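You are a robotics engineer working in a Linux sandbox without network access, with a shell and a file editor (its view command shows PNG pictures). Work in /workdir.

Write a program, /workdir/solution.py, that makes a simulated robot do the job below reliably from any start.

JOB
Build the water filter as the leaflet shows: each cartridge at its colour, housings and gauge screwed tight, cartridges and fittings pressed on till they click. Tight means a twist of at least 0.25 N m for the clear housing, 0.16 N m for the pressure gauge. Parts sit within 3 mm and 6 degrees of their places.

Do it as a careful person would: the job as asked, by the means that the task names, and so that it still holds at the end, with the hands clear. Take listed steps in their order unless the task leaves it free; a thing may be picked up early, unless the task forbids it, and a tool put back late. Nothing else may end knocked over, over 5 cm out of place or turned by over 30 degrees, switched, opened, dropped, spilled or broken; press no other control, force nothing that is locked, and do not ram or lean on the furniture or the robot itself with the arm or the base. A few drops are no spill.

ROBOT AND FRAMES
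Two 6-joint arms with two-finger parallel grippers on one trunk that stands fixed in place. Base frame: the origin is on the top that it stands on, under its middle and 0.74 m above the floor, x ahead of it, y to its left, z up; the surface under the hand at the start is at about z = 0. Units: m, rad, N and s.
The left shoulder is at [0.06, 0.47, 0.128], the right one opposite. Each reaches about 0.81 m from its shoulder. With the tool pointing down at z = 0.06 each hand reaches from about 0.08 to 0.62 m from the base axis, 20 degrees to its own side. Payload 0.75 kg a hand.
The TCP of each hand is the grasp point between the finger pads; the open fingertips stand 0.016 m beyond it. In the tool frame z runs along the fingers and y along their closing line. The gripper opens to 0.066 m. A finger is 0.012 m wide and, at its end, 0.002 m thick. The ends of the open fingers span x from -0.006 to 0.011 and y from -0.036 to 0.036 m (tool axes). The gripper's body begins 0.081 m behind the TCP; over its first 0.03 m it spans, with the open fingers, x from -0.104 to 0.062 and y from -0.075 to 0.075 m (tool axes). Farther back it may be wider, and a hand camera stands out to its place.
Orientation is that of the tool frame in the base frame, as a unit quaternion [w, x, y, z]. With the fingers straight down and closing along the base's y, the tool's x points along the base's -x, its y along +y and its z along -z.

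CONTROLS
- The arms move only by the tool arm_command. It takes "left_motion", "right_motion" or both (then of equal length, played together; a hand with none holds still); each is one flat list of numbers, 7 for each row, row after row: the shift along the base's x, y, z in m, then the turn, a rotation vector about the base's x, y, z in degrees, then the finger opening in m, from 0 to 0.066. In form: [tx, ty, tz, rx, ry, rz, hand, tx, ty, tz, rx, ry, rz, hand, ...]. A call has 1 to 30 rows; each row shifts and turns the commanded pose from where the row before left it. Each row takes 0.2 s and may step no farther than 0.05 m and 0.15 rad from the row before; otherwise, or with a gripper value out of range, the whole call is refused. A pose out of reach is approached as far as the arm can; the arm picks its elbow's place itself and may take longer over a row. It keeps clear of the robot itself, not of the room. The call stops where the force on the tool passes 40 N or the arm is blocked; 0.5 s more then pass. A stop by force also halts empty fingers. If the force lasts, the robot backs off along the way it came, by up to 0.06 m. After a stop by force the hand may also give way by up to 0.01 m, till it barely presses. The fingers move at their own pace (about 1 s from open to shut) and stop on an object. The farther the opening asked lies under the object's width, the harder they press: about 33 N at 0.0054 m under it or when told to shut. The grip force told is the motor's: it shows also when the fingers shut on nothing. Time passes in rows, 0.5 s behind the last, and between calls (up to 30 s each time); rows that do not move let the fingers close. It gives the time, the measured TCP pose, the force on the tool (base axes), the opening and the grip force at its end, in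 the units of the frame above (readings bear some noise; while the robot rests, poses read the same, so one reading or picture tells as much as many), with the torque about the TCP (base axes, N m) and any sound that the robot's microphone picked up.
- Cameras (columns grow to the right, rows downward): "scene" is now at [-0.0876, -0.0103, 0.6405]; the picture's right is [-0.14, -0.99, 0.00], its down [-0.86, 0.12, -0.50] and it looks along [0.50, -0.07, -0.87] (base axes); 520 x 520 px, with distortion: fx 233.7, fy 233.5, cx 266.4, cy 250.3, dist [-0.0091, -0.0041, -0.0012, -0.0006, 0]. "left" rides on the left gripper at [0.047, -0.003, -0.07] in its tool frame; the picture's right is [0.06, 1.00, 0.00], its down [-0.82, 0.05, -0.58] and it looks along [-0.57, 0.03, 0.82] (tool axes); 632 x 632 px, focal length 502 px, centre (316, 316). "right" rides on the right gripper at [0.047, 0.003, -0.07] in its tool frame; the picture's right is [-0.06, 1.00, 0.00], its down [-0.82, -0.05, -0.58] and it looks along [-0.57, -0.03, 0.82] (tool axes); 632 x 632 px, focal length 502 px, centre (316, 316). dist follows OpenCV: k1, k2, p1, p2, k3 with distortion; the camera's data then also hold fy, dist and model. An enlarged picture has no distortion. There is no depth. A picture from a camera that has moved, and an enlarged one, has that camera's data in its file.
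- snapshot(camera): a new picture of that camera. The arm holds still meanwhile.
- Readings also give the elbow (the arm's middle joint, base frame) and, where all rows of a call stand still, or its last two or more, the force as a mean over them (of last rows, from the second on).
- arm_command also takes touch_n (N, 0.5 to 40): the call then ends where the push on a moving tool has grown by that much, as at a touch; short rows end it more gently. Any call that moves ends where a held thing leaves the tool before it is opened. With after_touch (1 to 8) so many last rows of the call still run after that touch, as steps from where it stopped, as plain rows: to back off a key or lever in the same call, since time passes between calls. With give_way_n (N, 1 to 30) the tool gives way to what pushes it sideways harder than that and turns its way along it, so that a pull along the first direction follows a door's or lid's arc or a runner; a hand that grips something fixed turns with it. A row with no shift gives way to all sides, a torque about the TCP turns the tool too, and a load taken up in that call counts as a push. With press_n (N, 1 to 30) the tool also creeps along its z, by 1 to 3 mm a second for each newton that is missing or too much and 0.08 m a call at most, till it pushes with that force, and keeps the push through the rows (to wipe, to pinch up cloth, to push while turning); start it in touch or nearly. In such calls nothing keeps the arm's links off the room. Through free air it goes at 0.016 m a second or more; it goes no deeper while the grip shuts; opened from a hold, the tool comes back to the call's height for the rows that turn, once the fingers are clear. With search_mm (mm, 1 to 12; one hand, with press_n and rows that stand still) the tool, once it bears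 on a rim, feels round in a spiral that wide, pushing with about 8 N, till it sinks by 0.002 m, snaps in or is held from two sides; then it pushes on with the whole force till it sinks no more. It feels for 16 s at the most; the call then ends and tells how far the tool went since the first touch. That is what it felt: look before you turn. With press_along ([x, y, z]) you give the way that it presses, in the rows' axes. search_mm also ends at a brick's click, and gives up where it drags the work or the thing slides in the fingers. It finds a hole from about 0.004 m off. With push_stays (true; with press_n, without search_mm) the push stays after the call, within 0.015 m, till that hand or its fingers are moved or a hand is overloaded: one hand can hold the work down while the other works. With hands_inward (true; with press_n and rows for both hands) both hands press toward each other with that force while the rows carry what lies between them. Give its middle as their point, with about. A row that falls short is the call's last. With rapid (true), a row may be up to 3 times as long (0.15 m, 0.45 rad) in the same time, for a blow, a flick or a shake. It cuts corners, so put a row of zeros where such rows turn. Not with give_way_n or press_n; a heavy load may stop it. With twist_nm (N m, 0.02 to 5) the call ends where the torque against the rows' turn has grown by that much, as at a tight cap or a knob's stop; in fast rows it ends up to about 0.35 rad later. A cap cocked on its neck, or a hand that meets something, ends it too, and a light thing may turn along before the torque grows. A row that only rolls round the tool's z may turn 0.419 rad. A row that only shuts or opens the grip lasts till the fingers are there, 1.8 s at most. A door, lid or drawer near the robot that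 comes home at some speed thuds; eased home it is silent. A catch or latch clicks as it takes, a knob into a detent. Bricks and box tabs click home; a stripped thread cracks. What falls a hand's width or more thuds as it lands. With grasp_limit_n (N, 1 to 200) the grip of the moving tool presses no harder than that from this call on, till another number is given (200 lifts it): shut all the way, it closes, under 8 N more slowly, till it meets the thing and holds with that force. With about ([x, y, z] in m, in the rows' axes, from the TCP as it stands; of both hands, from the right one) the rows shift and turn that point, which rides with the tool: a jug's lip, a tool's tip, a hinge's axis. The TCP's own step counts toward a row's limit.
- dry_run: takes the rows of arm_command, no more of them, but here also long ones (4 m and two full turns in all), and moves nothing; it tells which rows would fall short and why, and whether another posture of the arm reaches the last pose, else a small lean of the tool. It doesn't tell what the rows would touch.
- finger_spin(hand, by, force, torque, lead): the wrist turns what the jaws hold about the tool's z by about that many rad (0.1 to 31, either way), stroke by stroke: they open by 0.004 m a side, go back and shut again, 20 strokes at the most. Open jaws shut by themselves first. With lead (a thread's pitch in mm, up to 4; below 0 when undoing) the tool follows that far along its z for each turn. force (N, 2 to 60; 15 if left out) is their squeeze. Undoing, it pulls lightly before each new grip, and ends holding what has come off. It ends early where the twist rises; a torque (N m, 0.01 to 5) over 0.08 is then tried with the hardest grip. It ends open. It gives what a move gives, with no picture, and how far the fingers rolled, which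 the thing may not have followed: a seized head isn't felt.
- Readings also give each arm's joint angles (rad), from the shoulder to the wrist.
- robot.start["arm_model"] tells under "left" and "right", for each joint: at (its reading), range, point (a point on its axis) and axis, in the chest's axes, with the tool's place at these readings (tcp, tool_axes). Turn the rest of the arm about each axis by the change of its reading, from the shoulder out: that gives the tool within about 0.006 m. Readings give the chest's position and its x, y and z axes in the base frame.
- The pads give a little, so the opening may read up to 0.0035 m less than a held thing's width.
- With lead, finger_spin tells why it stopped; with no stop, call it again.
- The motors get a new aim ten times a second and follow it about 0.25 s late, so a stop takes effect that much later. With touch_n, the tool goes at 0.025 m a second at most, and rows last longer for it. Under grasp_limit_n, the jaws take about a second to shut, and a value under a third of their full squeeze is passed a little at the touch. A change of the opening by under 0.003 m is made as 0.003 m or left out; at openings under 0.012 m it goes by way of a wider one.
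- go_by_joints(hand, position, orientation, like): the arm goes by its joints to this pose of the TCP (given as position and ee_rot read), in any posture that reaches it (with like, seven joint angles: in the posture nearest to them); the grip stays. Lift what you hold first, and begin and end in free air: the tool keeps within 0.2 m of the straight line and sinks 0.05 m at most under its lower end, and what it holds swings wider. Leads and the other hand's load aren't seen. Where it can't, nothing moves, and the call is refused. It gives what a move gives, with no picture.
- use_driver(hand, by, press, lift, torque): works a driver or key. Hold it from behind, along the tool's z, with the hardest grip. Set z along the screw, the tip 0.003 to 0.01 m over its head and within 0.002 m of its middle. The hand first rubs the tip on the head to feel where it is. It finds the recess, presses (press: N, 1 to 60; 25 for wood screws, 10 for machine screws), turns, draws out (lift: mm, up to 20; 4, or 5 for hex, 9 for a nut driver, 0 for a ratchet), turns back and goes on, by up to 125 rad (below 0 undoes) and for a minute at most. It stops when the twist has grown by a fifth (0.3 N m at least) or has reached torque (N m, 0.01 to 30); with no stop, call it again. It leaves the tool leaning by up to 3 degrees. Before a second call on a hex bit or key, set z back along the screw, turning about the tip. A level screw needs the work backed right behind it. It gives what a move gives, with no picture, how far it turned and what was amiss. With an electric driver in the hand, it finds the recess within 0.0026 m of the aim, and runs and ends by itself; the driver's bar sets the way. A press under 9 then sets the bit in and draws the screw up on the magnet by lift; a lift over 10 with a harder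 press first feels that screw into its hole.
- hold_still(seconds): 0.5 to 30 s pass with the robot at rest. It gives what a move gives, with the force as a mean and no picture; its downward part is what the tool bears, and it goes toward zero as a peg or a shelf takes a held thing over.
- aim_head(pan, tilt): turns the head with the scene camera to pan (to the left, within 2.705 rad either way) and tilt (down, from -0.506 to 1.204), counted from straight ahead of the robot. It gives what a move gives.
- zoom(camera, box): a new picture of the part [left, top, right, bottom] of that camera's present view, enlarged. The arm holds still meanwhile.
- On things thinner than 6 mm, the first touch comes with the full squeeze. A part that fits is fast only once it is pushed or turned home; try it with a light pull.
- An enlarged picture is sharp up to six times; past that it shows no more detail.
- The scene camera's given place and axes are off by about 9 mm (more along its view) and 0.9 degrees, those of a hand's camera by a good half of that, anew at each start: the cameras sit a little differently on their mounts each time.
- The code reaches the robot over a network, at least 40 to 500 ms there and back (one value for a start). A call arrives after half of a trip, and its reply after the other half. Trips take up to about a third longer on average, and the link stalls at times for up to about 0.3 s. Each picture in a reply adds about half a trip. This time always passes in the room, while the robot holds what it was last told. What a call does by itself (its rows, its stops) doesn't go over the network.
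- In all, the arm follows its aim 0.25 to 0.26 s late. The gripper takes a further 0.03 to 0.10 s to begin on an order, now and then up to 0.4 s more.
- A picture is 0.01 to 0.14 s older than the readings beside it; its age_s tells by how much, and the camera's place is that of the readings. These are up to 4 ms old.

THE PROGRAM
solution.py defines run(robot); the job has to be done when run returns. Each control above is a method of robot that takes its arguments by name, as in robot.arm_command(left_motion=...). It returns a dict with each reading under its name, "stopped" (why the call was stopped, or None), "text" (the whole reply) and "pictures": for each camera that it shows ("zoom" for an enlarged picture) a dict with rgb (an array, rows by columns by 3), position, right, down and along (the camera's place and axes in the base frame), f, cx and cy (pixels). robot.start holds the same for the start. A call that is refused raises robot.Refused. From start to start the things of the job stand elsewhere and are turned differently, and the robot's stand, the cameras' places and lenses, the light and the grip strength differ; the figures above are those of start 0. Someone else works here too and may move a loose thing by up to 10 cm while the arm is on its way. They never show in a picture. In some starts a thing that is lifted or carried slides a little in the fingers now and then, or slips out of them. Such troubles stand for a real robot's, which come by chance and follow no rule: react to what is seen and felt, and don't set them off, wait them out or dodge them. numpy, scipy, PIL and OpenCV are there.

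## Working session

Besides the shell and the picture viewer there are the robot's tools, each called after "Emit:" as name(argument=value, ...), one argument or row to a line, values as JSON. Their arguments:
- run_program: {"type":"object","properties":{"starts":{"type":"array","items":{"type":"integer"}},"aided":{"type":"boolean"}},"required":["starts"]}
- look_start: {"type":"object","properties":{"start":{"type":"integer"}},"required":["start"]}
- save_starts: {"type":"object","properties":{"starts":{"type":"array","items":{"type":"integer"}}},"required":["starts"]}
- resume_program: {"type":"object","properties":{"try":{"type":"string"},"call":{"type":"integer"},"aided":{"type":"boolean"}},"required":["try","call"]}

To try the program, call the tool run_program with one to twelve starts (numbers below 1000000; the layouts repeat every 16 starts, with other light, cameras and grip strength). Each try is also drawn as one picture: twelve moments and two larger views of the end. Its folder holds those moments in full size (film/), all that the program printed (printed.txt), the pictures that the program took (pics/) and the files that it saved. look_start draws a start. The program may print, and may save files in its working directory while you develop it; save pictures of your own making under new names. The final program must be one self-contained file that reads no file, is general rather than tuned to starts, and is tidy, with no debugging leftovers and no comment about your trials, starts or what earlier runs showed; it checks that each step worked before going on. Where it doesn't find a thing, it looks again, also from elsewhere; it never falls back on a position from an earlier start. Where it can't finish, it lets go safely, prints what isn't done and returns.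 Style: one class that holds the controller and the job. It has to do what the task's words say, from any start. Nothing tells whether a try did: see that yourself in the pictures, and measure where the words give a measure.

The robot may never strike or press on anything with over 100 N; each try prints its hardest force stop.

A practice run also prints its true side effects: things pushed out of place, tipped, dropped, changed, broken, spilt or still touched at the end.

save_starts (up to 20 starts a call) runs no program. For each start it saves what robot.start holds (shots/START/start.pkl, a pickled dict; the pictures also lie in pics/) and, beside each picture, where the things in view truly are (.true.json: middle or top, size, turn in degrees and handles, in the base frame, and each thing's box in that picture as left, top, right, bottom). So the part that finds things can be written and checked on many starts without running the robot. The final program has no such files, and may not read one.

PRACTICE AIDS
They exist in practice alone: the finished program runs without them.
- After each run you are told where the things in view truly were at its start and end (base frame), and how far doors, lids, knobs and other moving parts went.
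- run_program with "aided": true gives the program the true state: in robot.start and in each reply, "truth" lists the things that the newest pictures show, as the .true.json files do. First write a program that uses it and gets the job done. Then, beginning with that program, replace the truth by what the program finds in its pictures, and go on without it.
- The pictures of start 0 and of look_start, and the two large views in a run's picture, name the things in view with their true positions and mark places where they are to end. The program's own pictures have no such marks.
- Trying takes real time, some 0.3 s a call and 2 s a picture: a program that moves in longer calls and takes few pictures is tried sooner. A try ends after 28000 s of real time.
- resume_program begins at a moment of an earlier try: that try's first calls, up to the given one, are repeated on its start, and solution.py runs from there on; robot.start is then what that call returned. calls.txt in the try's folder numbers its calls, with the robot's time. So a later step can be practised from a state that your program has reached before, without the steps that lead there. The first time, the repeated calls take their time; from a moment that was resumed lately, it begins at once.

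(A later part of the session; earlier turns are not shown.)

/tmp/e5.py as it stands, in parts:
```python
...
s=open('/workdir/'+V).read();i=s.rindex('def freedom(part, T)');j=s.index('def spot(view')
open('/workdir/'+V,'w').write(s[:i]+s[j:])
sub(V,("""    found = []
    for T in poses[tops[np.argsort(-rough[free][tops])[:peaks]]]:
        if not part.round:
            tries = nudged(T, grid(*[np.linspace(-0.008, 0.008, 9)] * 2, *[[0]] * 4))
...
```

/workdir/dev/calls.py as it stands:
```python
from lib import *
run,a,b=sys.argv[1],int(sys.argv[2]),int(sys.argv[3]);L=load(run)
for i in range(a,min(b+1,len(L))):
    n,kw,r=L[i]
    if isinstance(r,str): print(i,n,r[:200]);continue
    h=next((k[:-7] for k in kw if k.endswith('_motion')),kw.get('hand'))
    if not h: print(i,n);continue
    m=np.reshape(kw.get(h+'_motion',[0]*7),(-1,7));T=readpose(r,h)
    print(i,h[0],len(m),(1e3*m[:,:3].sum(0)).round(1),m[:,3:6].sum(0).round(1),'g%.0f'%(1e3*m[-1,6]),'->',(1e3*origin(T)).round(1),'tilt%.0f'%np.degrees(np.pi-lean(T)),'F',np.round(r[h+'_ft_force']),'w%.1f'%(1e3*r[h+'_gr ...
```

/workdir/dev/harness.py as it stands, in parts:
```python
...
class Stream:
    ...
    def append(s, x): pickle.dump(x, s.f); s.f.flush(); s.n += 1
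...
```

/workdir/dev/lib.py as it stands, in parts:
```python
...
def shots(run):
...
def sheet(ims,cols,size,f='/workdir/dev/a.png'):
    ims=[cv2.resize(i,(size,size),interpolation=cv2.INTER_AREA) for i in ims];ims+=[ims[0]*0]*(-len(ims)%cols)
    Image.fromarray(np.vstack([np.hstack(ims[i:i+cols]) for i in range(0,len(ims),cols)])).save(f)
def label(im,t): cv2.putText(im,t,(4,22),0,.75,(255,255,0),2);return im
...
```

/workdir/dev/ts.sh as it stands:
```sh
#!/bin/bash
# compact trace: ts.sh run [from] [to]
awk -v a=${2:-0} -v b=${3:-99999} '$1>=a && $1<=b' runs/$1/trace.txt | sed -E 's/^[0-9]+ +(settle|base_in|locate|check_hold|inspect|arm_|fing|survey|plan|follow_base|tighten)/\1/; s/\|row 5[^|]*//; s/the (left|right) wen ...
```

```bash
cd /workdir; echo 230; dev/ts.sh 047_start230 | grep -E "== (housing)" | tail -n +5 | head -4 | cut -c1-1800; echo 225;  dev/ts.sh 047_start225 | grep -E "== (housing)" | sed -E 's/[0-9]+ examine \[[^]]*\] \[\] //g' | cut -c1-700
```

```text
230
619 == housing t1403 F[-2.2 2.2 0.0] q0.80 plan right housing at [ 0.383 -0.255] tilt0 c0.0 loc at[370.6 -254.7 64.5] L0 q0.62 s[0.1 -0.7 -0.3] the held thing left the tool 632 SETBACK the right arm stopped: stopped in the held thing left the tool s[0.4 0.6 -0.7] 
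642 == housing t1454 F[-2.2 2.2 0.0] q0.80 649 examine [ 0.38 -0.25] [] 653 examine [0.09 0.21] [] 656 examine [0.28 0.13] [] 660 examine [ 0.32 -0.04] [] 663 examine [ 0.32 -0.04] [] 667 examine [0.31 0.05] [] 671 examine [ 0.38 -0.25] [] 674 examine [ 0.38 -0.25] [] 678 examine [0.35 0.1 ] [] 682 examine [0.35 0. ] [] 685 examine [ 0.35 -0.09] [] 688 examine [0.35 0. ] [] 692 examine [0.35 0.1 ] [] 696 examine [ 0.61 -0.32] [] 699 examine [ 0.12 -0.42] [] 702 examine [ 0.12 -0.14] [] 706 examine [0.12 0.14] [] 709 examine [0.12 0.42] [] 713 examine [ 0.3 -0.42] [] 716 examine [ 0.3 -0.14] [] 720 examine [0.3 0.14] [] 723 examine [0.3 0.42] [] 727 examine [ 0.48 -0.42] [] 730 examine [ 0.48 -0.14] [] 734 examine [0.48 0.14] [] 737 examine [0.48 0.42] [] survey missing ['housing'] q-0.31 738 SETBACK no loose housing is in sight 
738 == housing t1777 F[-2.2 2.2 0.0] q0.80 744 examine [ 0.38 -0.25] [] 748 examine [0.09 0.21] [] 751 examine [0.28 0.13] [] 755 examine [ 0.32 -0.04] [] 759 examine [ 0.32 -0.04] [] 762 examine [0.31 0.05] [] 766 examine [ 0.38 -0.25] [] 769 examine [ 0.38 -0.25] [] 773 examine [0.35 0.1 ] [] 776 examine [0.35 0. ] [] 780 examine [ 0.35 -0.09] [] 784 examine [0.35 0. ] [] 787 examine [0.35 0.1 ] [] 791 examine [ 0.61 -0.32] [] 794 examine [ 0.12 -0.42] [] 799 examine [ 0.12 -0.14] [] 803 examine [0.12 0.14] [] 806 examine [0.12 0.42] [] 810 examine [ 0.3 -0.42] [] 813 examine [ 0.3 -0.14] [] 817 examine [0.3 0.14] [] 820 examine [0.3 0.42] [] 824 examine [ 0.48 -0.42] [] 828 examine [ 0.48 -0.14] [] 831 examine [0.48 0.14] [] 834 examine [0.48 0.42] [] survey missing ['housing'] q0.37 835 SETBACK no loose housing is in sight 
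835 == housing t2095 F[-2.2 2.2 0.0] q0.80 841 examine [ 0.38 -0.25] [] 845 examine [0.09 0.21] [] 849 examine [0.29 0.13] [] 852 examine [ 0.32 -0.04] [] 856 examine [ 0.32 -0.04] [] 860 examine [0.31 0.05] [] 863 examine [ 0.38 -0.25] [] 866 examine [ 0.38 -0.25] [] 870 examine [0.35 0.1 ] [] 874 examine [0.35 0. ] [] 877 examine [ 0.35 -0.09] [] 880 examine [0.35 0. ] [] 884 examine [0.35 0.1 ] [] 887 examine [ 0.61 -0.32] [] 891 examine [ 0.12 -0.42] [] 894 examine [ 0.12 -0.14] [] 898 examine [0.12 0.14] [] 901 examine [0.12 0.42] [] 905 examine [ 0.3 -0.42] [] 908 examine [ 0.3 -0.14] [] 911 examine [0.3 0.14] [] 915 examine [0.3 0.42] [] 919 examine [ 0.48 -0.42] [] 922 examine [ 0.48 -0.14] [] 925 examine [0.48 0.14] [] 929 examine [0.48 0.42] [] survey missing ['housing'] q-0.30 930 SETBACK no loose housing is in sight 
225
586 == housing t1140 F[-0.4 0.1 0.0] q0.82 plan right housing at [ 0.253 -0.255] tilt16 c1.0 loc at[236.6 -268.4 64.3] L0 q0.53 s[-0.5 -0.0 -0.8] hold at[333.4 0.3 218.5] L1 w0.0538 q0.39 B[-0.9 0.5 0.1] q0.82 s[0.1 -0.3 -0.4] s[0.7 0.5 -0.0] s[0.2 -0.4 0.1] B[-0.8 0.1 0.3] q0.76 inspect rel[0.4 0.3 7.0] at[334.9 0.4 110.0] L0 q0.49 
616 == housing t1192 F[-0.3 0.2 0.0] q0.82 loc at[334.1 0.1 110.5] L0 q0.53 s[0.2 -0.3 -0.6] the torque grew by the amount asked tighten True 0.52 B[-1.0 -0.1 0.2] q0.76 inspect rel[0.3 0.3 0.0] at[334.9 0.5 103.0] L0 q0.54 
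653 == housing t1288 F[-0.3 0.2 0.0] q0.79 plan right housing at [ 0.242 -0.375] tilt0 c3.0 relay[ 0.18 -0. ] L0>0 t0 loc at[224.8 -388.9 65.3] L0 q0.61 s[-0.3 -0.6 -0.9] the held thing left the tool 667 SETBACK the right arm stopped: stopped in the held thing left the tool 
670 == housing t1327 F[-0.3 0.2 0.0] q0.79 survey missing ['housing'] q-0.08 plan right housing at [ 0.472 -0.205] tilt0 c3.0 relay[ 0.18 -0. ] L0>0 t0 loc at[453.9 -219.8 64.5] L0 q0.63 s[-0.6 -0.7 -0.5] hold at[162.5 -14.4 80.7] L0 w0.0531 q0.59 s[-0.4 0.1 -0.8] 
785 == housing t1632 F[-0.3 0.2 0.0] q0.79 survey missing ['housing'] q-0.00 plan left housing at [ 0.18 -0. ] tilt0 c0.0 loc at[152.1 -11.2 64.0] L0 q0.48 loc at[151.9 -11.2 63.9] L0 q0.56 s[0.6 -0.7 -0.6] hold at[335.1 83.1 219.9] L0 w0.0535 q0.61 B[-0.4 0.4 0.2] q0.87 s[0.2 -1.3 1.7] s[-0.3 -0.1 1.5] s[-0.5 0.2 -0.8] B[-0.5 0.6 0.1] q0.69 inspect rel[-0.1 0.2 8.2] at[334.5 82.4 111.2] L0 q0.51 
917 == housing t1963 F[-0.3 0.5 0.0] q0.79 loc at[334.2 83.0 111.4] L0 q0.55 s[0.2 -0.4 0.4] the torque grew by the amount asked tighten True 0.58 B[-0.4 0.7 -0.2] q0.72 inspect rel[-0.1 0.6 1.0] at[334.4 83.0 104.0] L0 q0.55 
955 == housing t2053 F[-0.4 0.6 0.0] q0.76 survey missing ['housing'] q-0.10 1055 SETBACK no loose housing is in sight 
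1055 == housing t2303 F[-0.4 0.6 0.0] q0.76 1061 examine [ 0.28 -0.19] ['housing at[318.9 483.1 28.5] L89'] plan left housing at [0.313 0.435] tilt45 c1.8 relay[0.34 0.44] L89>1 t45 1065 SETBACK the housing is not where it was 
1065 == housing t2324 F[-0.4 0.6 0.0] q0.76 survey missing ['housing'] q0.09 1161 SETBACK no loose housing is in sight 
1161 == housing t2582 F[-0.4 0.6 0.0] q0.76 1238 examine [0.3 0.14] ['housing at[459.0 579.7 27.0] L90'] plan left housing at [0.407 0.615] tilt0 c15.8 relay[0.45 0.37] L90>90 t0 1242 SETBACK the housing is not where it was 
1242 == housing t2797 F[-0.4 0.6 0.0] q0.76 survey missing ['housing'] q-0.08 1338 SETBACK no loose housing is in sight 
1338 == housing t3032 F[-0.4 0.6 0.0] q0.76 1357 examine [0.36 0.15] ['housing at[-110.2 -162.1 26.7] L90'] plan right housing at [-0.149 -0.186] tilt0 c15.6 relay[ 0.21 -0.09] L90>90 t0 1362 SETBACK the housing is not where it was 
1362 == housing t3091 F[-0.4 0.6 0.0] q0.76 1370 examine [-0.09 -0.14] ['housing at[-66.1 -187.5 27.9] L91'] plan right housing at [-0.055 -0.24 ] tilt15 c15.1 relay[ 0.07 -0.23] L91>91 t15 loc at[-66.9 -186.7 27.4] L91 q0.68 s[0.2 0.7 0.4] s[1.3 -0.8 -0.4] 
1387 == housing t3146 F[-0.4 0.6 0.0] q0.76 1394 examine [ 0.13 -0.17] ['housing at[109.0 -196.2 27.6] L90'] plan left housing at [ 0.079 -0.229] tilt45 c2.0 relay[ 0.14 -0.16] L90>0 t45 loc at[109.3 -191.6 26.7] L90 q0.50 s[0.3 -0.1 -0.8] s[-0.7 -0.9 -0.2] 
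1414 == housing t3205 F[-0.4 0.6 0.0] q0.76 1422 examine [ 0.14 -0.16] housing ['housing at[125.5 -176.8 64.4] L0'] plan right housing at [ 0.14 -0.164] tilt0 c0.0 loc at[125.3 -176.7 64.5] L0 q0.62 s[0.3 -0.0 0.2] hold at[336.0 -80.5 218.5] L0 w0.0538 q0.54 B[-0.8 0.4 0.3] q0.87 s[-0.4 0.1 1.0] s[-0.6 1.3 1.7] s[-0.4 0.3 1.0] B[-0.9 0.2 0.2] q0.72 inspect rel[0.3 -0.1 8.0] at[334.9 -81.5 111.0] L0 q0.59 
1451 == housing t3271 F[-0.4 0.4 0.0] q0.74 loc at[334.0 -81.8 110.8] L0 q0.58 s[0.4 0.4 -0.1] the torque grew by the amount asked tighten True 0.60 B[-1.0 0.4 0.0] q0.75 inspect rel[-0.0 -0.2 0.7] at[334.5 -81.7 103.7] L0 q0.59 
```

```bash
cd /workdir/dev; python calls.py 047_start230 626 648 | cut -c1-200; python calls.py 047_start225 660 672 | cut -c1-200; ls ../runs/047_start230/pics | grep -E "^6[2-4].*png"; sed -n '/^def oddities/,/^def /p' ../src/c_vision.py
```

```text
626 snapshot
627 r 5 [  3.6   3.2 -34.3] [ 0.3 -0.1 -0.1] g66 -> [ 373.7 -254.3  138.3] tilt1 F [1. 1. 2.] w65.5  
628 r 5 [ -1.9  -1.  -14.9] [-0.3  0.9 -0.1] g66 -> [ 371.  -254.5  123.3] tilt2 F [1. 1. 0.] w65.5  
629 r 3 [ 2.1 -0.6 -2.1] [-0.1 -0.8  0.2] g66 -> [ 373.  -255.2  120.7] tilt1 F [ 1. -0.  1.] w65.5  
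630 r 1 [0. 0. 0.] [0 0 0] g0 -> [ 372.9 -255.3  119.4] tilt2 F [0. 1. 5.] w53.8  
631 r 6 [ 1.6  1.1 23.8] [ 0.7 -1.1  0. ] g0 -> [ 372.8 -255.3  131.5] tilt2 F [ 1. -1. -3.] w53.8  
632 r 8 [  1.9   1.  141.2] [-0.7  1.1  0.5] g0 -> [ 374.6 -254.1  244.5] tilt1 F [-1. -1. -3.] w8.1  stopped in row 5 (right hand): the held thing left the tool; the comma
633 r 5 [ 1.4  0.9 11.9] [-0.3  0.4  0.1] g0 -> [ 375.  -254.3  256.6] tilt2 F [-2. -2. -2.] w0.0  
634 r 4 [-0.7 -0.3 51.1] [ 0.1 -0.1  0.2] g0 -> [ 375.  -254.4  307.3] tilt2 F [-3. -3. -2.] w0.0  
635 r 4 [ -5.8  -2.3 -28.6] [ 0.3 -0.9 -0.4] g0 -> [ 372.2 -254.9  275.3] tilt1 F [5. 3. 3.] w0.0  
636 r 6 [   1.5    1.6 -101.1] [-0.9  1.2 -0.5] g0 -> [ 370.2 -255.   180.5] tilt2 F [-0. -0. -0.] w0.0  
637 r 12 [  0.1  -0.6 -54.6] [ 0.2  0.1 -0. ] g0 -> [ 370.1 -255.3  127.8] tilt2 F [0. 1. 1.] w0.0  
638 r 4 [ 2.3  1.6 -3.1] [ 0.6 -0.9 -0. ] g0 -> [ 372.1 -254.3  123.7] tilt1 F [-0.  0.  2.] w0.0  
639 r 12 [0. 0. 0.] [0 0 0] g0 -> [ 373.  -253.8  116. ] tilt1 F [-0. -0.  1.] w0.0 {'press_n': 1.5, 'press_along': [0, 0, -1]} 
640 r 1 [0. 0. 0.] [0. 0. 0.] g66 -> [ 372.8 -254.   114.4] tilt1 F [1. 0. 1.] w66.1  
641 r 6 [ 2.5  1.9 21.9] [ 1.  -1.4  0.1] g66 -> [ 373.4 -253.4  125.8] tilt1 F [ 0. -0. -2.] w66.1  
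642 r 4 [-2.4 -1.4 40.5] [-0.4  0.2  0.2] g66 -> [ 371.9 -254.1  166. ] tilt1 F [ 0. -0. -2.] w66.1  
643 r 12 [-150.5 -244.6   99.4] [ -0.2   0.9 -32.1] g66 -> [ 224.7 -497.8  277.9] tilt1 F [ 1. -0.  1.] w66.1  
644 zoom
645 zoom
646 zoom
647 r 10 [ 79.5 194.9 -35. ] [-4.7 15.2 34.9] g66 -> [ 302.  -304.3  239.5] tilt17 F [-3. -1. -2.] w66.1  
648 r 2 [0. 0. 0.] [0. 0. 0.] g66 -> [ 302.1 -304.2  239.7] tilt17 F [-4. -1. -2.] w66.1  
660 snapshot
661 r 4 [  0.4   0.1 -34.8] [-0.5  0.2 -0.6] g66 -> [ 218.  -386.2  136.2] tilt5 F [0. 0. 1.] w63.4  
662 r 5 [  2.5   1.4 -13.9] [-0.3  0.2 -0.2] g66 -> [ 221.3 -384.6  120.8] tilt5 F [1. 0. 2.] w63.4  
663 r 3 [ 2.3  1.  -0. ] [ 0.3 -0.7 -0. ] g66 -> [ 223.5 -384.1  119.8] tilt5 F [2. 2. 1.] w63.4  
664 r 1 [0. 0. 0.] [0 0 0] g0 -> [ 223.4 -384.1  119.8] tilt5 F [2. 1. 3.] w53.8  
665 r 6 [ 2.   0.9 20.7] [ 0.6 -1.1  0.2] g0 -> [ 223.8 -384.5  135. ] tilt5 F [-0.  1. -4.] w53.8  
666 r 5 [ 0.9  0.2 59.2] [0.1 0.  0.6] g0 -> [ 226.8 -382.7  194.2] tilt5 F [-0. -0. -3.] w53.8  
667 r 14 [-68.2 370.8   2.7] [-0.6  0.5 50.7] g0 -> [ 262.7 -207.1  227.9] tilt5 F [ 1. -0.  0.] w0.0  stopped in row 6 (right hand): the held thing left the tool; the comma
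668 r 1 [0. 0. 0.] [0. 0. 0.] g66 -> [ 262.4 -207.   227.9] tilt5 F [-0.  0. -1.] w66.0  
669 r 5 [ 0.7  0.  15.7] [ 0.  -0.   0.1] g66 -> [ 263.  -207.8  241.3] tilt5 F [-2. -1. -2.] w66.0  
670 r 4 [-0.1  1.2 33.6] [-0.4  0.3  1. ] g66 -> [ 263.  -206.7  276.5] tilt5 F [-2. -1. -3.] w66.0  
671 r 12 [ -41.  -299.1   -6.4] [  0.9  -1.2 -50.1] g66 -> [ 223.3 -504.6  273.9] tilt5 F [1. 0. 0.] w66.0  
672 zoom
636_left.png
638_zoom.png
642_left.png
def oddities(view, spots, backdrop):
    """The places on a map of spots, likeliest first, that show neither wood nor what an earlier backdrop shows."""
    new = ramp(abs(view.shade - develop(backdrop).shade).max(-1), 0.08, 0.2) if backdrop else view.open
    odd = view.tints['odd'] * new
    values, seen = pick(view, blur(odd, 0.007 * view.f / view.T[2, 3]), project(view, spots + 0.014 * Z))
    values = values * seen
    peaks = (values == maximum_filter(values, 11)) & (values > 0.2)
    return sorted(zip(values[peaks], spots[peaks]), key=lambda item: -item[0])
```

```bash
cd /workdir; cat src/c_vision.py | sed -n '1,100p'; sed -n '/^def explain/,$p' src/c_vision.py | grep -v "^$" | sed '/^def oddities/,/^def /{/^def [^o]/!d}'
```

```text
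# ---------------------------------------------------------------- pictures

def blur(image, sigma):
    return cv2.GaussianBlur(image, (0, 0), sigma)


def wood_colour(rgb):
    sample = rgb[::4, ::4].reshape(-1, 3) + 6.0
    r, g, b = sample.T
    wood = sample[(r > 1.05 * g) & (r < 1.8 * g) & (g > 1.2 * b) & (g < 2.8 * b) & (g > 30)]
    return np.median(wood, 0) if len(wood) > 300 else np.array([135, 100, 60])


def tints(rgb, wood):
    """How much each pixel looks like each colour, with the wooden top as the colour reference."""
    r, g, b = np.moveaxis((blur(rgb, 1) + 6) / wood * [1.35, 1, 0.6], 2, 0).astype('f4')
    green, blue = ramp(g / np.maximum(r, b), 1.1, 1.28), ramp(b / np.maximum(r, g), 1.08, 1.25)
    grey = ramp(b / r, 0.52, 0.66) * ramp(r / g, 1.33, 1.22) * (1 - green) * (1 - blue)
    wooden = ramp(b / r, 0.66, 0.52) * ramp(r / g, 1.1, 1.2) * ramp(r / g, 2.2, 1.7)
    black = np.maximum(grey * ramp(g, 1.1, 0.75), ramp(g, 0.5, 0.3))
    yellow = ramp(g * g / b, 2.3, 3.4) * ramp(g / b, 1.8, 2.1) * ramp(r / g, 1.6, 1.4)
    return dict(red=ramp(r / g, 1.7, 2.2), green=green, blue=blue * ramp(b - g, 0.05, 0.15), yellow=yellow,
                white=grey * ramp(g, 0.9, 1.5), grey=grey, black=black, wood=wooden,
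                odd=np.max([1 - wooden, black, yellow], 0))


def fill_flutes(rgb, blue):
    """Paints over the knob and the small bays of its flutes, which leaves it the silhouette of two plain cylinders."""
    mask = cv2.morphologyEx((blue > 0.5).astype('u1'), cv2.MORPH_OPEN, np.ones((5, 5), 'u1'))
    for contour in cv2.findContours(mask, cv2.RETR_EXTERNAL, cv2.CHAIN_APPROX_SIMPLE)[0]:
        corners = np.sort(cv2.convexHull(contour, returnPoints=False)[:, 0])
        bays = [contour[np.arange(a, b + 1) % len(contour)]
                for a, b in zip(corners, [*corners[1:], corners[0] + len(contour)])]
        small = [cv2.contourArea(bay) < 0.014 * cv2.contourArea(contour) for bay in bays]
        cv2.fillPoly(rgb, [np.vstack([bay[:1] if fill else bay for bay, fill in zip(bays, small)])],
                     cv2.mean(rgb, mask))


def develop(view):
    """A copy of a view with the pictures of colours and edges, which take up much memory."""
    rgb = view.rgb.astype('f4')
    colours = tints(rgb, view.wood)
    fill_flutes(rgb, colours['blue'])
    shade = np.log(blur(rgb, 0.7) + 25)
    gx, gy = cv2.Sobel(shade, -1, 1, 0) / 8, cv2.Sobel(shade, -1, 0, 1) / 8
    return SimpleNamespace(**vars(view), plain=view, shade=shade, tints=colours, grains={},
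                           tensor=np.stack([gx * gx - gy * gy, 2 * gx * gy, gx * gx + gy * gy], -1).sum(2))


def make_view(picture, wood=None):
    u, _, v = np.linalg.svd(np.c_[picture['right'], picture['down'], picture['along']])
    rgb, centre = picture['rgb'], np.array([picture['cx'], picture['cy']])
    return SimpleNamespace(T=pose(picture['position'], u @ v), f=picture['f'], centre=centre, rgb=rgb,
                           wood=wood_colour(rgb) if wood is None else wood, open=np.ones(rgb.shape[:2], 'u1'))


def project(view, points, camera=None):
    p = place(inv(view.T if camera is None else camera), points)
    return p[..., :2] / np.maximum(p[..., 2:], 1e-3) * view.f + view.centre


def pick(view, image, pixels):
    """The image's values at these pixels, and which of them the view shows."""
    height, width = view.open.shape
    u, v = np.rint(pixels[..., 0]).astype(int), np.rint(pixels[..., 1]).astype(int)
    inside = (u > 1) & (u < width - 2) & (v > 1) & (v < height - 2)
    u, v = u.clip(0, width - 1), v.clip(0, height - 1)
    return image[v, u], inside & (view.open[v, u] > 0)


def in_sight(points, eye, shape, toward=1):
    """Which points have nothing of the shape between them and the eye, or else behind them."""
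    way = toward * (eye - points) / norm(eye - points, axis=1)[:, None]
    probes = points[:, None] + np.geomspace(0.001, 0.16, 22)[:, None] * way[:, None]
    ends, radii = shape[:, :6].reshape(-1, 2, 3), shape[:, 6:8].max(1)[:, None]
    near = ((ends.max(1) + radii > probes.min((0, 1))) & (ends.min(1) - radii < probes.max((0, 1)))).all(1)
    return gap_to_shape(probes, shape[near]).min(1) > -0.0002 if near.any() else np.ones(len(points), bool)


def outline(model, eye, others=None):
    """Points and directions of the edges that a model shows to an eye, all in the model's frame."""
    lines = model.lines[(np.cross(Z, model.lines[:, 3:]) * (eye - model.lines[:, :3])).sum(1) > 0]
    points, ways = [lines[:, :3]], [lines[:, 3:]]
    for (*ends, ra, rb, bore), rims in zip(model.shape, model.rims):
        a, b = np.reshape(ends, (2, 3))
        length = norm(b - a)
        axis = (b - a) / length
        front = eye - a - (eye - a) @ axis * axis
        distance = norm(front)
        front, beside = front / distance, np.cross(axis, front / distance)
        if bore:
            out = circle(1, count=64)
            section = np.array([(r + i * CHAMFER * side, z + (1 - i) * CHAMFER * up) for i in (0, 1)
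                                for r, side in ((ra, -1), (bore, 1)) for z, up in ((0, 1), (length, -1))])
            corners = a + section[:, :1, None] * out + section[:, 1:, None] * Z
            aside = ((corners - eye) * np.cross(np.cross(Z, out), corners.mean(0) - eye)).sum(-1)
            points += [corners[k, np.arange(len(out))] for k in (aside.argmin(0), aside.argmax(0))]
            ways += [np.cross(Z, out)] * 2
def explain(view, bodies, tints=()):
    """Takes these colours, or else all, of known convex bodies out of the view, so that they pass for nothing else."""
    mask = np.zeros_like(view.open)
    for points in bodies:
        if place(inv(view.T), points)[:, 2].min() > 0.03:
            cover(mask, project(view, points))
    for tint in tints or list(view.tints):
        view.tints[tint] = view.tints[tint] * (1 - cv2.dilate(mask, np.ones((5, 5), 'u1')))
def read_end(view, part, T):
    """Looks at the end of a bored part that faces the camera. Gives T, turned end for end if a hole shows
    where none belongs or the reverse, and how uneven that end looks."""
    eye = place(inv(T), origin(view.T))[0]
    rings = np.array([circle(radius, part.height * (eye[2] > 0), 24) for radius in (0.0015, 0.0075)])
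    colours, seen = pick(view, blur(view.rgb, 1), project(view, place(T, rings)))
    if not (part.bored and seen.all()) or abs(eye[2] - part.height / 2) < part.height / 2 + 0.35 * norm(eye):
        return T, 0
    middle, face = np.log(colours.sum(-1) + 15.0)
    right = (np.median(face) - np.median(middle) > 0.3) == (eye[2] < 0)
    return T if right else T @ pose(part.height * Z, about(Y, np.pi)), face.std()
def silhouette(view, shape):
    mask = np.zeros_like(view.open)
    for frustum in shape:
        cover(mask, project(view, skin(frustum, 3)))
    return mask
def merit(view, part, T, quality):
    """A match's score plus how much more the part's colour shows within its silhouette than close round it;
    nothing for a poor match or one that lies largely out of sight."""
    mask = silhouette(view, moved(T, part.shape))
    band = cv2.distanceTransform(1 - mask, cv2.DIST_L2, 3) < 0.003 / pixel_size(view, T)
    tint = view.tints[(part.fallen or part.marks)[0][0]]
    contrast = cv2.mean(tint, mask * view.open)[0] - cv2.mean(tint, band * (1 - mask) * view.open)[0]
    in_view = pick(view, mask, project(view, place(T, part.skin)))[1].mean()
    return (quality + contrast) * (quality > 0.33 and in_view > 0.75)
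def freedom(part, T):
    """How far off the first match of a resting part may be, in each of the six ways."""
    askew = abs(T[2, 2]) < 0.95
    return [0.003, 0.003, 0.002, 0.05 * askew, 0.05 * askew, 0.05 * (askew or not part.round)]
def settle_in(view, part, T, others):
    """The best match, and its score, of a part that rests as T has it, but turned any way and somewhat shifted."""
    spreads = freedom(part, T)
    yaws = np.arange(0, 2 * np.pi, 0.009 / np.ptp(part.skin, axis=0).max()) if spreads[5] else [0]
    for reach, step in (part.radius, 0.0045), (0.005, 0.0017):
        shifts = grid(*[np.arange(-reach, reach + step / 2, step)] * 2, [0])
        turned = nudged(T, np.outer(yaws, np.eye(6)[5]), pose(place(T, part.skin).mean(0)))
        colours = np.array([colour_score(view, part, shifted(one, shifts)) for one in turned])
        if colours.max() < 0.3:
            return T, 0
        tries = [shifted(turned[i], shifts[np.argsort(-colours[i])[:60]]) for i in np.argsort(-colours.max(1))[:25]]
        T = best_of(view, part, tries, step / 2)
    return fit(view, part, T, [[0.002, 0.002, 0, 0, 0, 3 * spreads[5]]], spreads, others=others)
def spot(view, part, spots, peaks, others):
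    """Upright poses, with their scores, where the view shows a part; spots is a map, NaN where none can stand."""
    free = ~np.isnan(spots[..., 0])
    colour = colour_score(view, part, pose(spots[free]))
    free[free] = colour > 0.1
    if not free.any():
        return []
    poses = spun(pose(spots[free]), heading(origin(view.T) - spots[free]))
    edges = outline(part.core, np.array([0.4, 0, 0.6]))
    rough = np.full(free.shape, -1.0)
    sigma = 0.002 / pixel_size(view, poses[len(poses) // 2])
    rough[free] = 0.5 * colour[colour > 0.1] + edge_scores(view, edges, poses, sigma)
    tops = np.flatnonzero((rough == maximum_filter(rough, 7))[free])
    found = []
    for T in poses[tops[np.argsort(-rough[free][tops])[:peaks]]]:
        if not part.round:
            tries = nudged(T, grid(*[np.linspace(-0.008, 0.008, 9)] * 2, *[[0]] * 4))
            T = best_of(view, part, [spun(tries, yaw) for yaw in np.arange(0, 6.28, 0.21)], 0.0012)
        spans = [0.006, 0.006, 0, 0, 0, 0] if part.round else [0.003, 0.003, 0, 0, 0, 0.15]
        found.append(search(view, part, T, spans, others=others))
    return found
```

```bash
cd /workdir/dev; cat lib.py; cat ev.py; python - <<'E'
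from lib import *
import pickle
def load(run):
    L=[];f=open(f'/workdir/runs/{run}/log.pkl','rb')
    while True:
        try: L.append(pickle.load(f))
        except EOFError: return L
rows=[]
for run,ii in (('047_start230',(645,646)),('047_start225',(673,674))):
    L=load(run)
    rows.append(np.hstack([cv2.resize(cv2.imdecode(L[i][2]['pictures']['zoom']['rgb'],1)[...,::-1],(640,640)) for i in ii]))
cv2.imwrite('/tmp/a.png',np.vstack(rows))
E
```

```text
import sys,glob,pickle,time,re;sys.path.insert(0,'/workdir/dev')
exec(''.join(open(f).read() for f in sorted(glob.glob(__import__('os').environ.get('SRC','/workdir/src')+'/*.py'))))
from PIL import Image
np.set_printoptions(precision=4,suppress=True,linewidth=170)
def unpack(r):
    if isinstance(r,str): return r
    d=dict(r);d['pictures']={c:dict(p,rgb=cv2.imdecode(p['rgb'],1)) for c,p in r['pictures'].items()};return d
def stream(path):
    f=open(path,'rb');out=[]
    try:
        while True: out.append(pickle.load(f))
    except (EOFError,pickle.UnpicklingError): pass
    return out[0] if len(out)==1 and isinstance(out[0],list) else out
def load(run): return stream(glob.glob(f'/workdir/runs/{run}/log.pkl')[0])
def readpose(d,h): return pose(d[h+'_position'],Rotation.from_quat(np.roll(d[h+'_ee_rot'],-1)).as_matrix())
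def shots(run):
    st={};out=[]
    for i,(name,kw,r) in enumerate(load(run)):
        if isinstance(r,str): continue
        st.update(r)
        if name in('snapshot','zoom'):
            p=list(unpack(r)['pictures'].values())[0];h=kw['camera']
            out.append(SimpleNamespace(i=i,name=name,h=h,pic=p,truth=r.get('truth'),st=dict(st),read=readpose(st,h) if h!='scene' else None))
    return out
def dots(im,px,col=(255,0,255),k=1,r=1):
    for u in px: cv2.circle(im,tuple(((u+.5)*k).clip(-9999,9999).astype(int).tolist()),r,col,-1)
def draw(im,view,m,T,col=(255,0,255),others=None,k=1,r=1): dots(im,project(view,place(T,edges_of(view,m,T,others)[0])),col,k,r)
def sheet(ims,cols,size,f='/workdir/dev/a.png'):
    ims=[cv2.resize(i,(size,size),interpolation=cv2.INTER_AREA) for i in ims];ims+=[ims[0]*0]*(-len(ims)%cols)
    Image.fromarray(np.vstack([np.hstack(ims[i:i+cols]) for i in range(0,len(ims),cols)])).save(f)
def label(im,t): cv2.putText(im,t,(4,22),0,.75,(255,255,0),2);return im
def attach(P,shape):
    d=np.stack([abs(gap_to_shape(P,shape[j:j+1])) for j in range(len(shape))],1);j=d.argmin(1);s=shape[j]
    ax=s[:,3:6]-s[:,:3];t=((P-s[:,:3])*ax).sum(1)/(ax*ax).sum(1);u=P-s[:,:3]-t[:,None]*ax;r=norm(u,axis=1)
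    return j,t,u/r[:,None],(s[:,8]>0)&(abs(r-s[:,8])<1e-4),d.min(1)<1e-4
def rebuild(at,shape):
    j,t,u,bore,on=at;s=shape[j];r=np.where(bore,s[:,8],s[:,6]+t*(s[:,7]-s[:,6]))
    return s[:,:3]+t[:,None]*(s[:,3:6]-s[:,:3])+r[:,None]*u

about_z=lambda a:about(Z,a)
wrap=lambda a:(a+np.pi)%(2*np.pi)-np.pi
def plot(series,w=750,h=190,grid_=.5):
    im=np.full((h,w,3),255,'u1');lo=min(np.min(s) for s,_ in series)-.05;hi=max(np.max(s) for s,_ in series)+.05
    Y_=lambda v:((hi-np.asarray(v))/(hi-lo)*(h-1)).astype(int)
    for g in np.arange(np.ceil(lo/grid_)*grid_,hi,grid_): cv2.line(im,(0,int(Y_(g))),(w,int(Y_(g))),(215,215,215),1)
    for s,c in series:
        P=np.c_[np.linspace(3,w-3,len(s)).astype(int),Y_(s)];cv2.polylines(im,[P.astype('i4')],False,c,1,cv2.LINE_AA)
        for p in P: cv2.circle(im,tuple(p.tolist()),1,c,-1)
    cv2.rectangle(im,(0,0),(w-1,h-1),(0,0,0),1);return im
from t35 import *
def restore(state,old=False,mounts=None):
    b=FilterBuilder.__new__(FilterBuilder);d=pickle.loads(state)
    d['parts']=[SimpleNamespace(**dict(p,model=PARTS[p['kind']],seat=None if p['seat'] is None else STEPS[p['seat']])) for p in d['parts']]
    b.last_places=[];b.backdrops=[];b.vantages=[];b.__dict__.update(d)
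    for a in b.arms: a.load=None if a.load is None else b.parts[a.load]
    return b
def replay(run,kinds=None,names=('locate','check_hold','inspect'),only=None):
    S={s.i:s for s in shots(run)}
    for name,i,pi,state in stream(f'/workdir/runs/{run}/events.pkl'):
        if name not in names or i not in S or (only and i not in only): continue
        b=restore(state);s=S[i];arm=b.arms[s.h=='right'];part=arm.load if pi is None else b.parts[pi]
        if kinds and (part is None or part.kind not in kinds): continue
        if run[:3]=='032':
            m=(inv(s.read)@make_view(s.pic).T)[:3,:3];arm.errors[1]=np.r_[m.T@arm.errors[1,:3],m.T@arm.errors[1,3:]]
        arm,v=handview(b,s)
        yield name,s,b,arm,v,part
def apply(name,b,arm,v,part):
    try: {'locate':lambda:b.locate(v,part),'check_hold':lambda:b.check_hold(arm,v),'inspect':lambda:b.inspect(arm,part)}[name]();return True
    except Setback: return False
def trueerr(b,s,part):
    B=pose([min((.265,.315,.365),key=lambda x:abs(x-b.B0[0,3])),min((0,-.05),key=lambda y:abs(y-b.B0[1,3])),0]);T=B@inv(b.B0)@part.T
    c=place(T,np.array([{'elbow':.0075,'spout':.0255}.get(part.kind,0),0,part.model.skin[:,2].max()/2]))[0]
    L=[t for t in s.truth or [] if t['name']==NAME.get(part.kind,part.kind)]
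    if not L: return '-'
    t=min(L,key=lambda t:norm(c-t['centre']));return f"{(1e3*(c-t['centre'])).round(1)} L{np.degrees(lean(T)):.0f}/{t.get('tilt')}"
if __name__=='__main__':
    ims=[]
    for run in sys.argv[2:]:
        for name,s,b,arm,v,part in replay(run,sys.argv[1].split(',')):
            ok=apply(name,b,arm,v,part);q=score(v,part.model,part.T[None],max(.0002/pixel_size(v,part.T),1))[0]
            print(run[4:],s.i,name[:5],ok or 'FAIL',trueerr(b,s,part),'q%.2f'%q)
            s.pic['rgb']=(np.exp(v.shade)-25).clip(0,255).astype('u1')
            ims.append(label(tile(s,v,part.model,[(part.T,(255,0,255))]),f'{s.i} {q:.2f}'))
    sheet(ims[::max(len(ims)//12,1)][:12],4,330)
```

View /tmp/a.png

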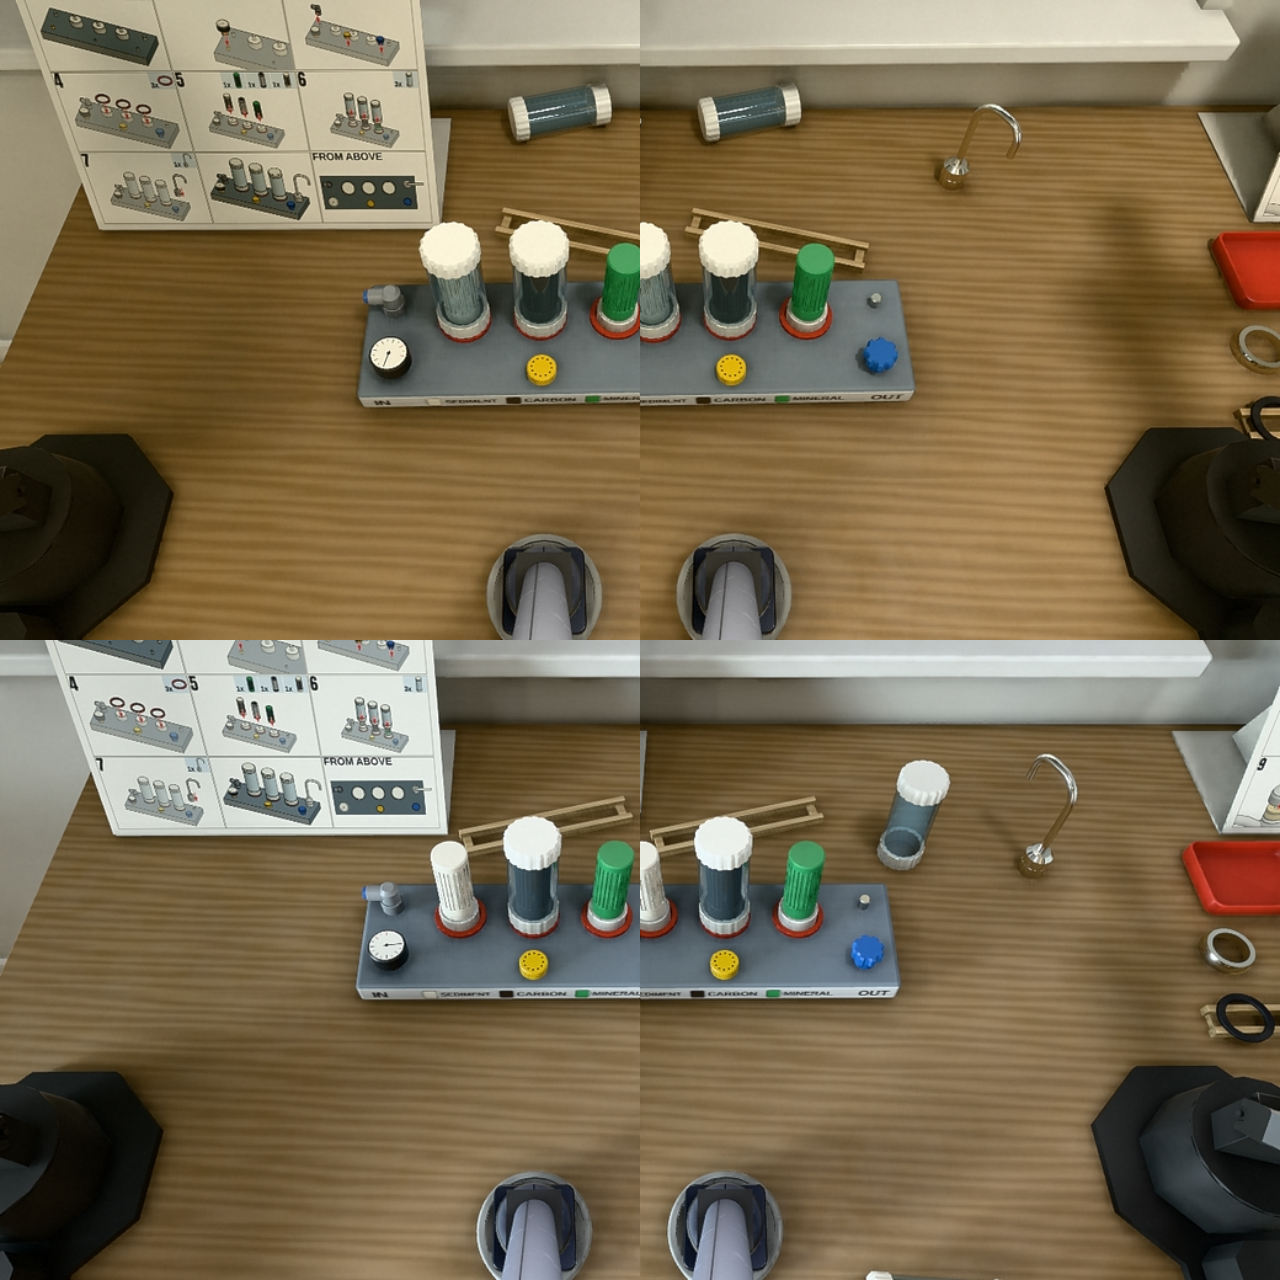

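```bash
cd /workdir/dev; python calls.py 047_start1003 612 674 | cut -c1-190; grep -h "heard" ../runs/047_start1003/trace.txt; python - <<'E'
from lib import *
S=[s for s in shots('047_start1003') if 610<s.i<680 and s.h!='scene']
sheet([label(s.pic['rgb'].copy(),str(s.i)) for s in S][:6],3,420)
E
```

```text
612 l 4 [  8.7  -7.1 -37.4] [-0.2  0.3  0.2] g0 -> [383.   31.9 265.8] tilt17 F [ 5. -8.  3.] w53.5  
613 l 2 [0. 0. 0.] [0 0 0] g0 -> [382.7  32.3 265.9] tilt17 F [ 6. -7.  2.] w53.5  
614 snapshot
615 l 5 [ 3.4 -4.2  3.5] [-1.4 -1.1  0.1] g0 -> [386.2  29.3 269.7] tilt19 F [ 2. -2. -1.] w53.5  
616 l 3 [-3.6  1.5  0.5] [ 0.4  0.9 -0.3] g0 -> [384.   30.2 269.9] tilt19 F [ 6. -8.  3.] w53.5  
617 l 2 [ 1.2  0.7 -0.1] [ 0.2 -0.3  0.1] g0 -> [383.9  31.5 270.1] tilt18 F [-1.  1. -5.] w53.5  
618 l 2 [ 0.9 -1.3  0.6] [-0.4 -0.3  0. ] g0 -> [384.5  31.4 277. ] tilt19 F [-1.  1. -2.] w53.5  
619 l 4 [-1.   0.  -5.9] [ 0.5  0.6 -0.1] g0 -> [385.5  30.5 267.6] tilt18 F [ 5. -6.  2.] w53.5  
620 l 4 [-1.  -0.2  5.6] [-0.5 -0.1 -0.1] g0 -> [382.8  30.9 278.3] tilt19 F [-3.  4. -5.] w53.5  
621 l 6 [ 1.7  1.3 -9.7] [1.1 0.1 0.3] g0 -> [385.   31.  267.9] tilt18 F [ 4. -3.  1.] w53.5  
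622 l 6 [-3.9  3.3  3.7] [-1.5 -1.2  0.1] g0 -> [382.9  33.6 266.6] tilt19 F [ 5. -6.  3.] w53.5  
623 l 8 [  2.7  -5.2 -23.4] [ 1.3  1.  -0.1] g0 -> [383.7  31.2 247.7] tilt18 F [ 4. -4.  1.] w53.5  
624 l 5 [ 0.8  0.2 11. ] [-0.8  0.1  0.4] g0 -> [381.9  31.9 264.5] tilt19 F [-4.  4. -5.] w53.5  
625 l 12 [0. 0. 0.] [0 0 0] g0 -> [383.9  32.1 174.3] tilt19 F [ 4. -5. -0.] w53.5 {'press_n': 6, 'press_along': [0, 0, -1], 'search_mm': 6} 
626 l 5 [0. 0. 0.] [0 0 0] g0 -> [383.7  31.2 172.8] tilt19 F [ 4. -4.  4.] w53.5 {'press_n': 3, 'press_along': [0, 0, -1]} 
627 l 8 [-0.9  2.9 17.4] [ 0.8 -0.1  0.4] g0 -> [380.4  35.3 181.5] tilt18 F [-1.  2. -4.] w53.5  
628 l 4 [ 3.9 -5.   2.9] [-1.4 -0.8  0.7] g0 -> [383.8  33.  184.2] tilt19 F [-2.  1. -3.] w53.5  
629 l 3 [-0.6 -2.6  0.9] [-0.8  0.2  0.1] g0 -> [384.7  29.7 185.8] tilt20 F [ 1. -1. -1.] w53.5  
630 l 4 [-1.8  4.3 -4.5] [ 1.4  0.5 -0.1] g0 -> [383.8  30.6 185.2] tilt19 F [ 2. -3. -1.] w53.5  
631 l 2 [-0.1  1.4 -1.4] [ 0.4  0.  -0. ] g0 -> [382.8  32.  184.8] tilt19 F [ 0. -1. -2.] w53.5  
632 l 3 [ 1.9 -1.6  0.9] [-0.5 -0.6  0.1] g0 -> [385.2  31.  183.9] tilt20 F [ 3. -2.  0.] w53.5  
633 l 3 [-3.2  0.9 -0.9] [ 0.3  1.  -0.1] g0 -> [382.3  32.7 183.1] tilt19 F [ 1. -1. -1.] w53.5  
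634 l 3 [ 3.2 -1.7  1.2] [-0.5 -1.   0.1] g0 -> [383.7  32.4 184.2] tilt19 F [-1.  2. -4.] w53.5  
635 l 12 [0. 0. 0.] [0 0 0] g0 -> [386.1  30.4 179.1] tilt20 F [ 0. -2.  2.] w53.5 {'press_n': 3, 'press_along': [0, 0, -1]} 
636 l 1 [0. 0. 0.] [0. 0. 0.] g66 -> [386.4  30.7 178.7] tilt20 F [ 2. -3.  1.] w65.5  
637 l 8 [-1.3  3.6 32.2] [-2.2 -1.4  0.1] g66 -> [384.8  33.  200.3] tilt22 F [ 1. -2. -2.] w65.5  
638 l 4 [-6.9 11.5 26.2] [ 0.8  0.9 -0. ] g66 -> [377.1  44.  227.5] tilt21 F [ 0.  1. -2.] w65.5  
639 l 2 [0. 0. 0.] [0. 0. 0.] g66 -> [377.4  44.  228.3] tilt21 F [ 0.  0. -3.] w65.5  
640 snapshot
641 l 17 [-147.2  439.5   21.3] [ 9.2 16.4 58.3] g66 -> [233.4 484.5 268.9] tilt4 F [2. 0. 1.] w65.5  
642 zoom
643 l 17 [ 148.8 -451.3  -36.2] [ -3.2  -4.9 -53.7] g66 -> [380.3  36.3 226.7] tilt9 F [-5.  6. -2.] w65.5  
644 l 2 [0. 0. 0.] [0. 0. 0.] g66 -> [380.3  36.2 226.8] tilt9 F [-5.  6. -3.] w65.5  
645 snapshot
646 l 5 [  5.5  -5.3 -44.4] [ 4.5  2.8 -0.6] g66 -> [384.2  32.1 181.1] tilt5 F [-4.  6. -3.] w65.5  
647 l 3 [ 1.9 -1.7 -2.4] [1.1 0.7 0.1] g66 -> [386.5  29.4 177.3] tilt3 F [-5.  6. -2.] w65.5  
648 l 4 [-1.2  2.2 -4.1] [0.8 0.5 0. ] g66 -> [386.2  30.1 169.8] tilt3 F [ 3. -4.  1.] w65.5  
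649 l 5 [ 0.7 -0.8  8.3] [-0.6 -0.5 -0. ] g66 -> [386.3  31.1 181.5] tilt3 F [-5.  6. -2.] w65.5  
650 l 5 [-1.1 -0.2 -7.7] [ 0.3  0.6 -0. ] g66 -> [386.1  30.5 167.1] tilt3 F [ 6. -6.  2.] w65.5  
651 l 8 [ 0.1  0.5 22.8] [-2.2 -1.4  0.1] g66 -> [385.6  28.2 186.9] tilt4 F [-2.  2. -3.] w65.5  
652 l 6 [  0.3   3.9 -14.3] [ 1.4  0.4 -0.2] g66 -> [385.5  31.5 171.1] tilt3 F [ 4. -5.  0.] w65.5  
653 l 5 [ 0.2 -1.5  7. ] [-0.7 -0.3 -0.1] g66 -> [385.6  31.2 185.7] tilt4 F [ 3. -4.  3.] w65.5  
654 l 7 [  1.   -1.4 -19.2] [1.9 1.4 0.5] g66 -> [386.   31.2 170.5] tilt3 F [ 2. -2.  2.] w65.5  
655 l 4 [-6.5  8.3 62.6] [-7.7 -5.8 -0.2] g66 -> [381.5  36.8 222.3] tilt10 F [ 6. -6.  3.] w65.5  
656 l 17 [-154.8  446.4   20.5] [ 3.9  7.  53.6] g66 -> [227.3 484.1 260.2] tilt4 F [2. 0. 1.] w65.5  
657 zoom
658 l 17 [ 152.3 -451.2  -24.7] [ -3.2  -5.5 -53.4] g66 -> [379.2  35.7 230.3] tilt9 F [-4.  6. -4.] w65.5  
659 l 2 [0. 0. 0.] [0. 0. 0.] g66 -> [379.5  35.2 229.8] tilt9 F [-5.  5. -4.] w65.5  
660 snapshot
661 l 5 [  6.3  -4.9 -48.2] [ 4.6  3.2 -0.4] g66 -> [382.6  30.5 182.1] tilt5 F [-4.  5. -3.] w65.5  
662 l 3 [ 3.5 -0.4 -5.3] [1.3 0.9 0.4] g66 -> [385.4  29.4 176.6] tilt4 F [-5.  7. -3.] w65.5  
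663 l 1 [0. 0. 0.] [0 0 0] g0 -> [386.7  28.3 176.6] tilt4 F [ 3. -5.  9.] w53.8  
664 l 12 [0. 0. 0.] [0 0 0] g0 -> [386.1  27.2 171.4] tilt4 F [-0.  0. -0.] w53.8 {'press_n': 6, 'press_along': [0, 0, -1], 'search_mm': 3} stopped in row 12 (left hand): it sank and bears a
665 l 5 [0. 0. 0.] [0 0 0] g0 -> [386.   27.1 171.4] tilt4 F [-1.  1.  3.] w53.8 {'press_n': 3, 'press_along': [0, 0, -1]} 
666 l 1 [0. 0. 0.] [0. 0. 0.] g64 -> [385.5  27.1 170.7] tilt4 F [ 1. -1.  1.] w63.8  
667 l 7 [0. 0. 0.] [  4.    9.9 161.7] g64 -> [397.6  40.6 160.5] tilt2 F [ 6. -8.  3.] w63.8 {'twist_nm': 0.3} stopped in row 7 (left hand): the torque grew by the amount asked; the
668 l 1 [0. 0. 0.] [0 0 0] g0 -> [399.4  43.  163.8] tilt2 F [-2.  2. -4.] w45.6  
669 l 1 [0. 0. 0.] [0. 0. 0.] g64 -> [399.7  43.4 160.9] tilt2 F [ 6. -8.  2.] w63.8  
670 l 15 [-13.3 -10.4  20.5] [  -6.9   -3.6 -108.9] g64 -> [394.8  35.8 189.2] tilt5 F [ 8. -8. -2.] w63.8  
671 l 4 [-15.2   5.3 -17.9] [ 0.7 -2.6 -3.8] g64 -> [383.7  36.5 194.5] tilt6 F [ 15. -20.  17.] w63.8  
672 l 1 [0. 0. 0.] [0. 0. 0.] g66 -> [383.9  37.2 193.4] tilt6 F [ 15. -18.  16.] w63.6  
673 l 4 [-2.1 -1.7 41.5] [-4.5 -3.2 -0.9] g66 -> [370.9  35.4 205.7] tilt6 F [ 3. -2. -0.] w66.1  
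674 l 2 [0. 0. 0.] [0. 0. 0.] g66 -> [370.2  36.2 206.1] tilt6 F [ 0.  0. -2.] w66.1  
195     arm_ heard: snap
229     arm_ heard: snap
262     arm_ heard: snap
445     arm_ heard: snap
490     arm_ heard: snap
569     arm_ heard: snap
885     arm_ heard: snap
```

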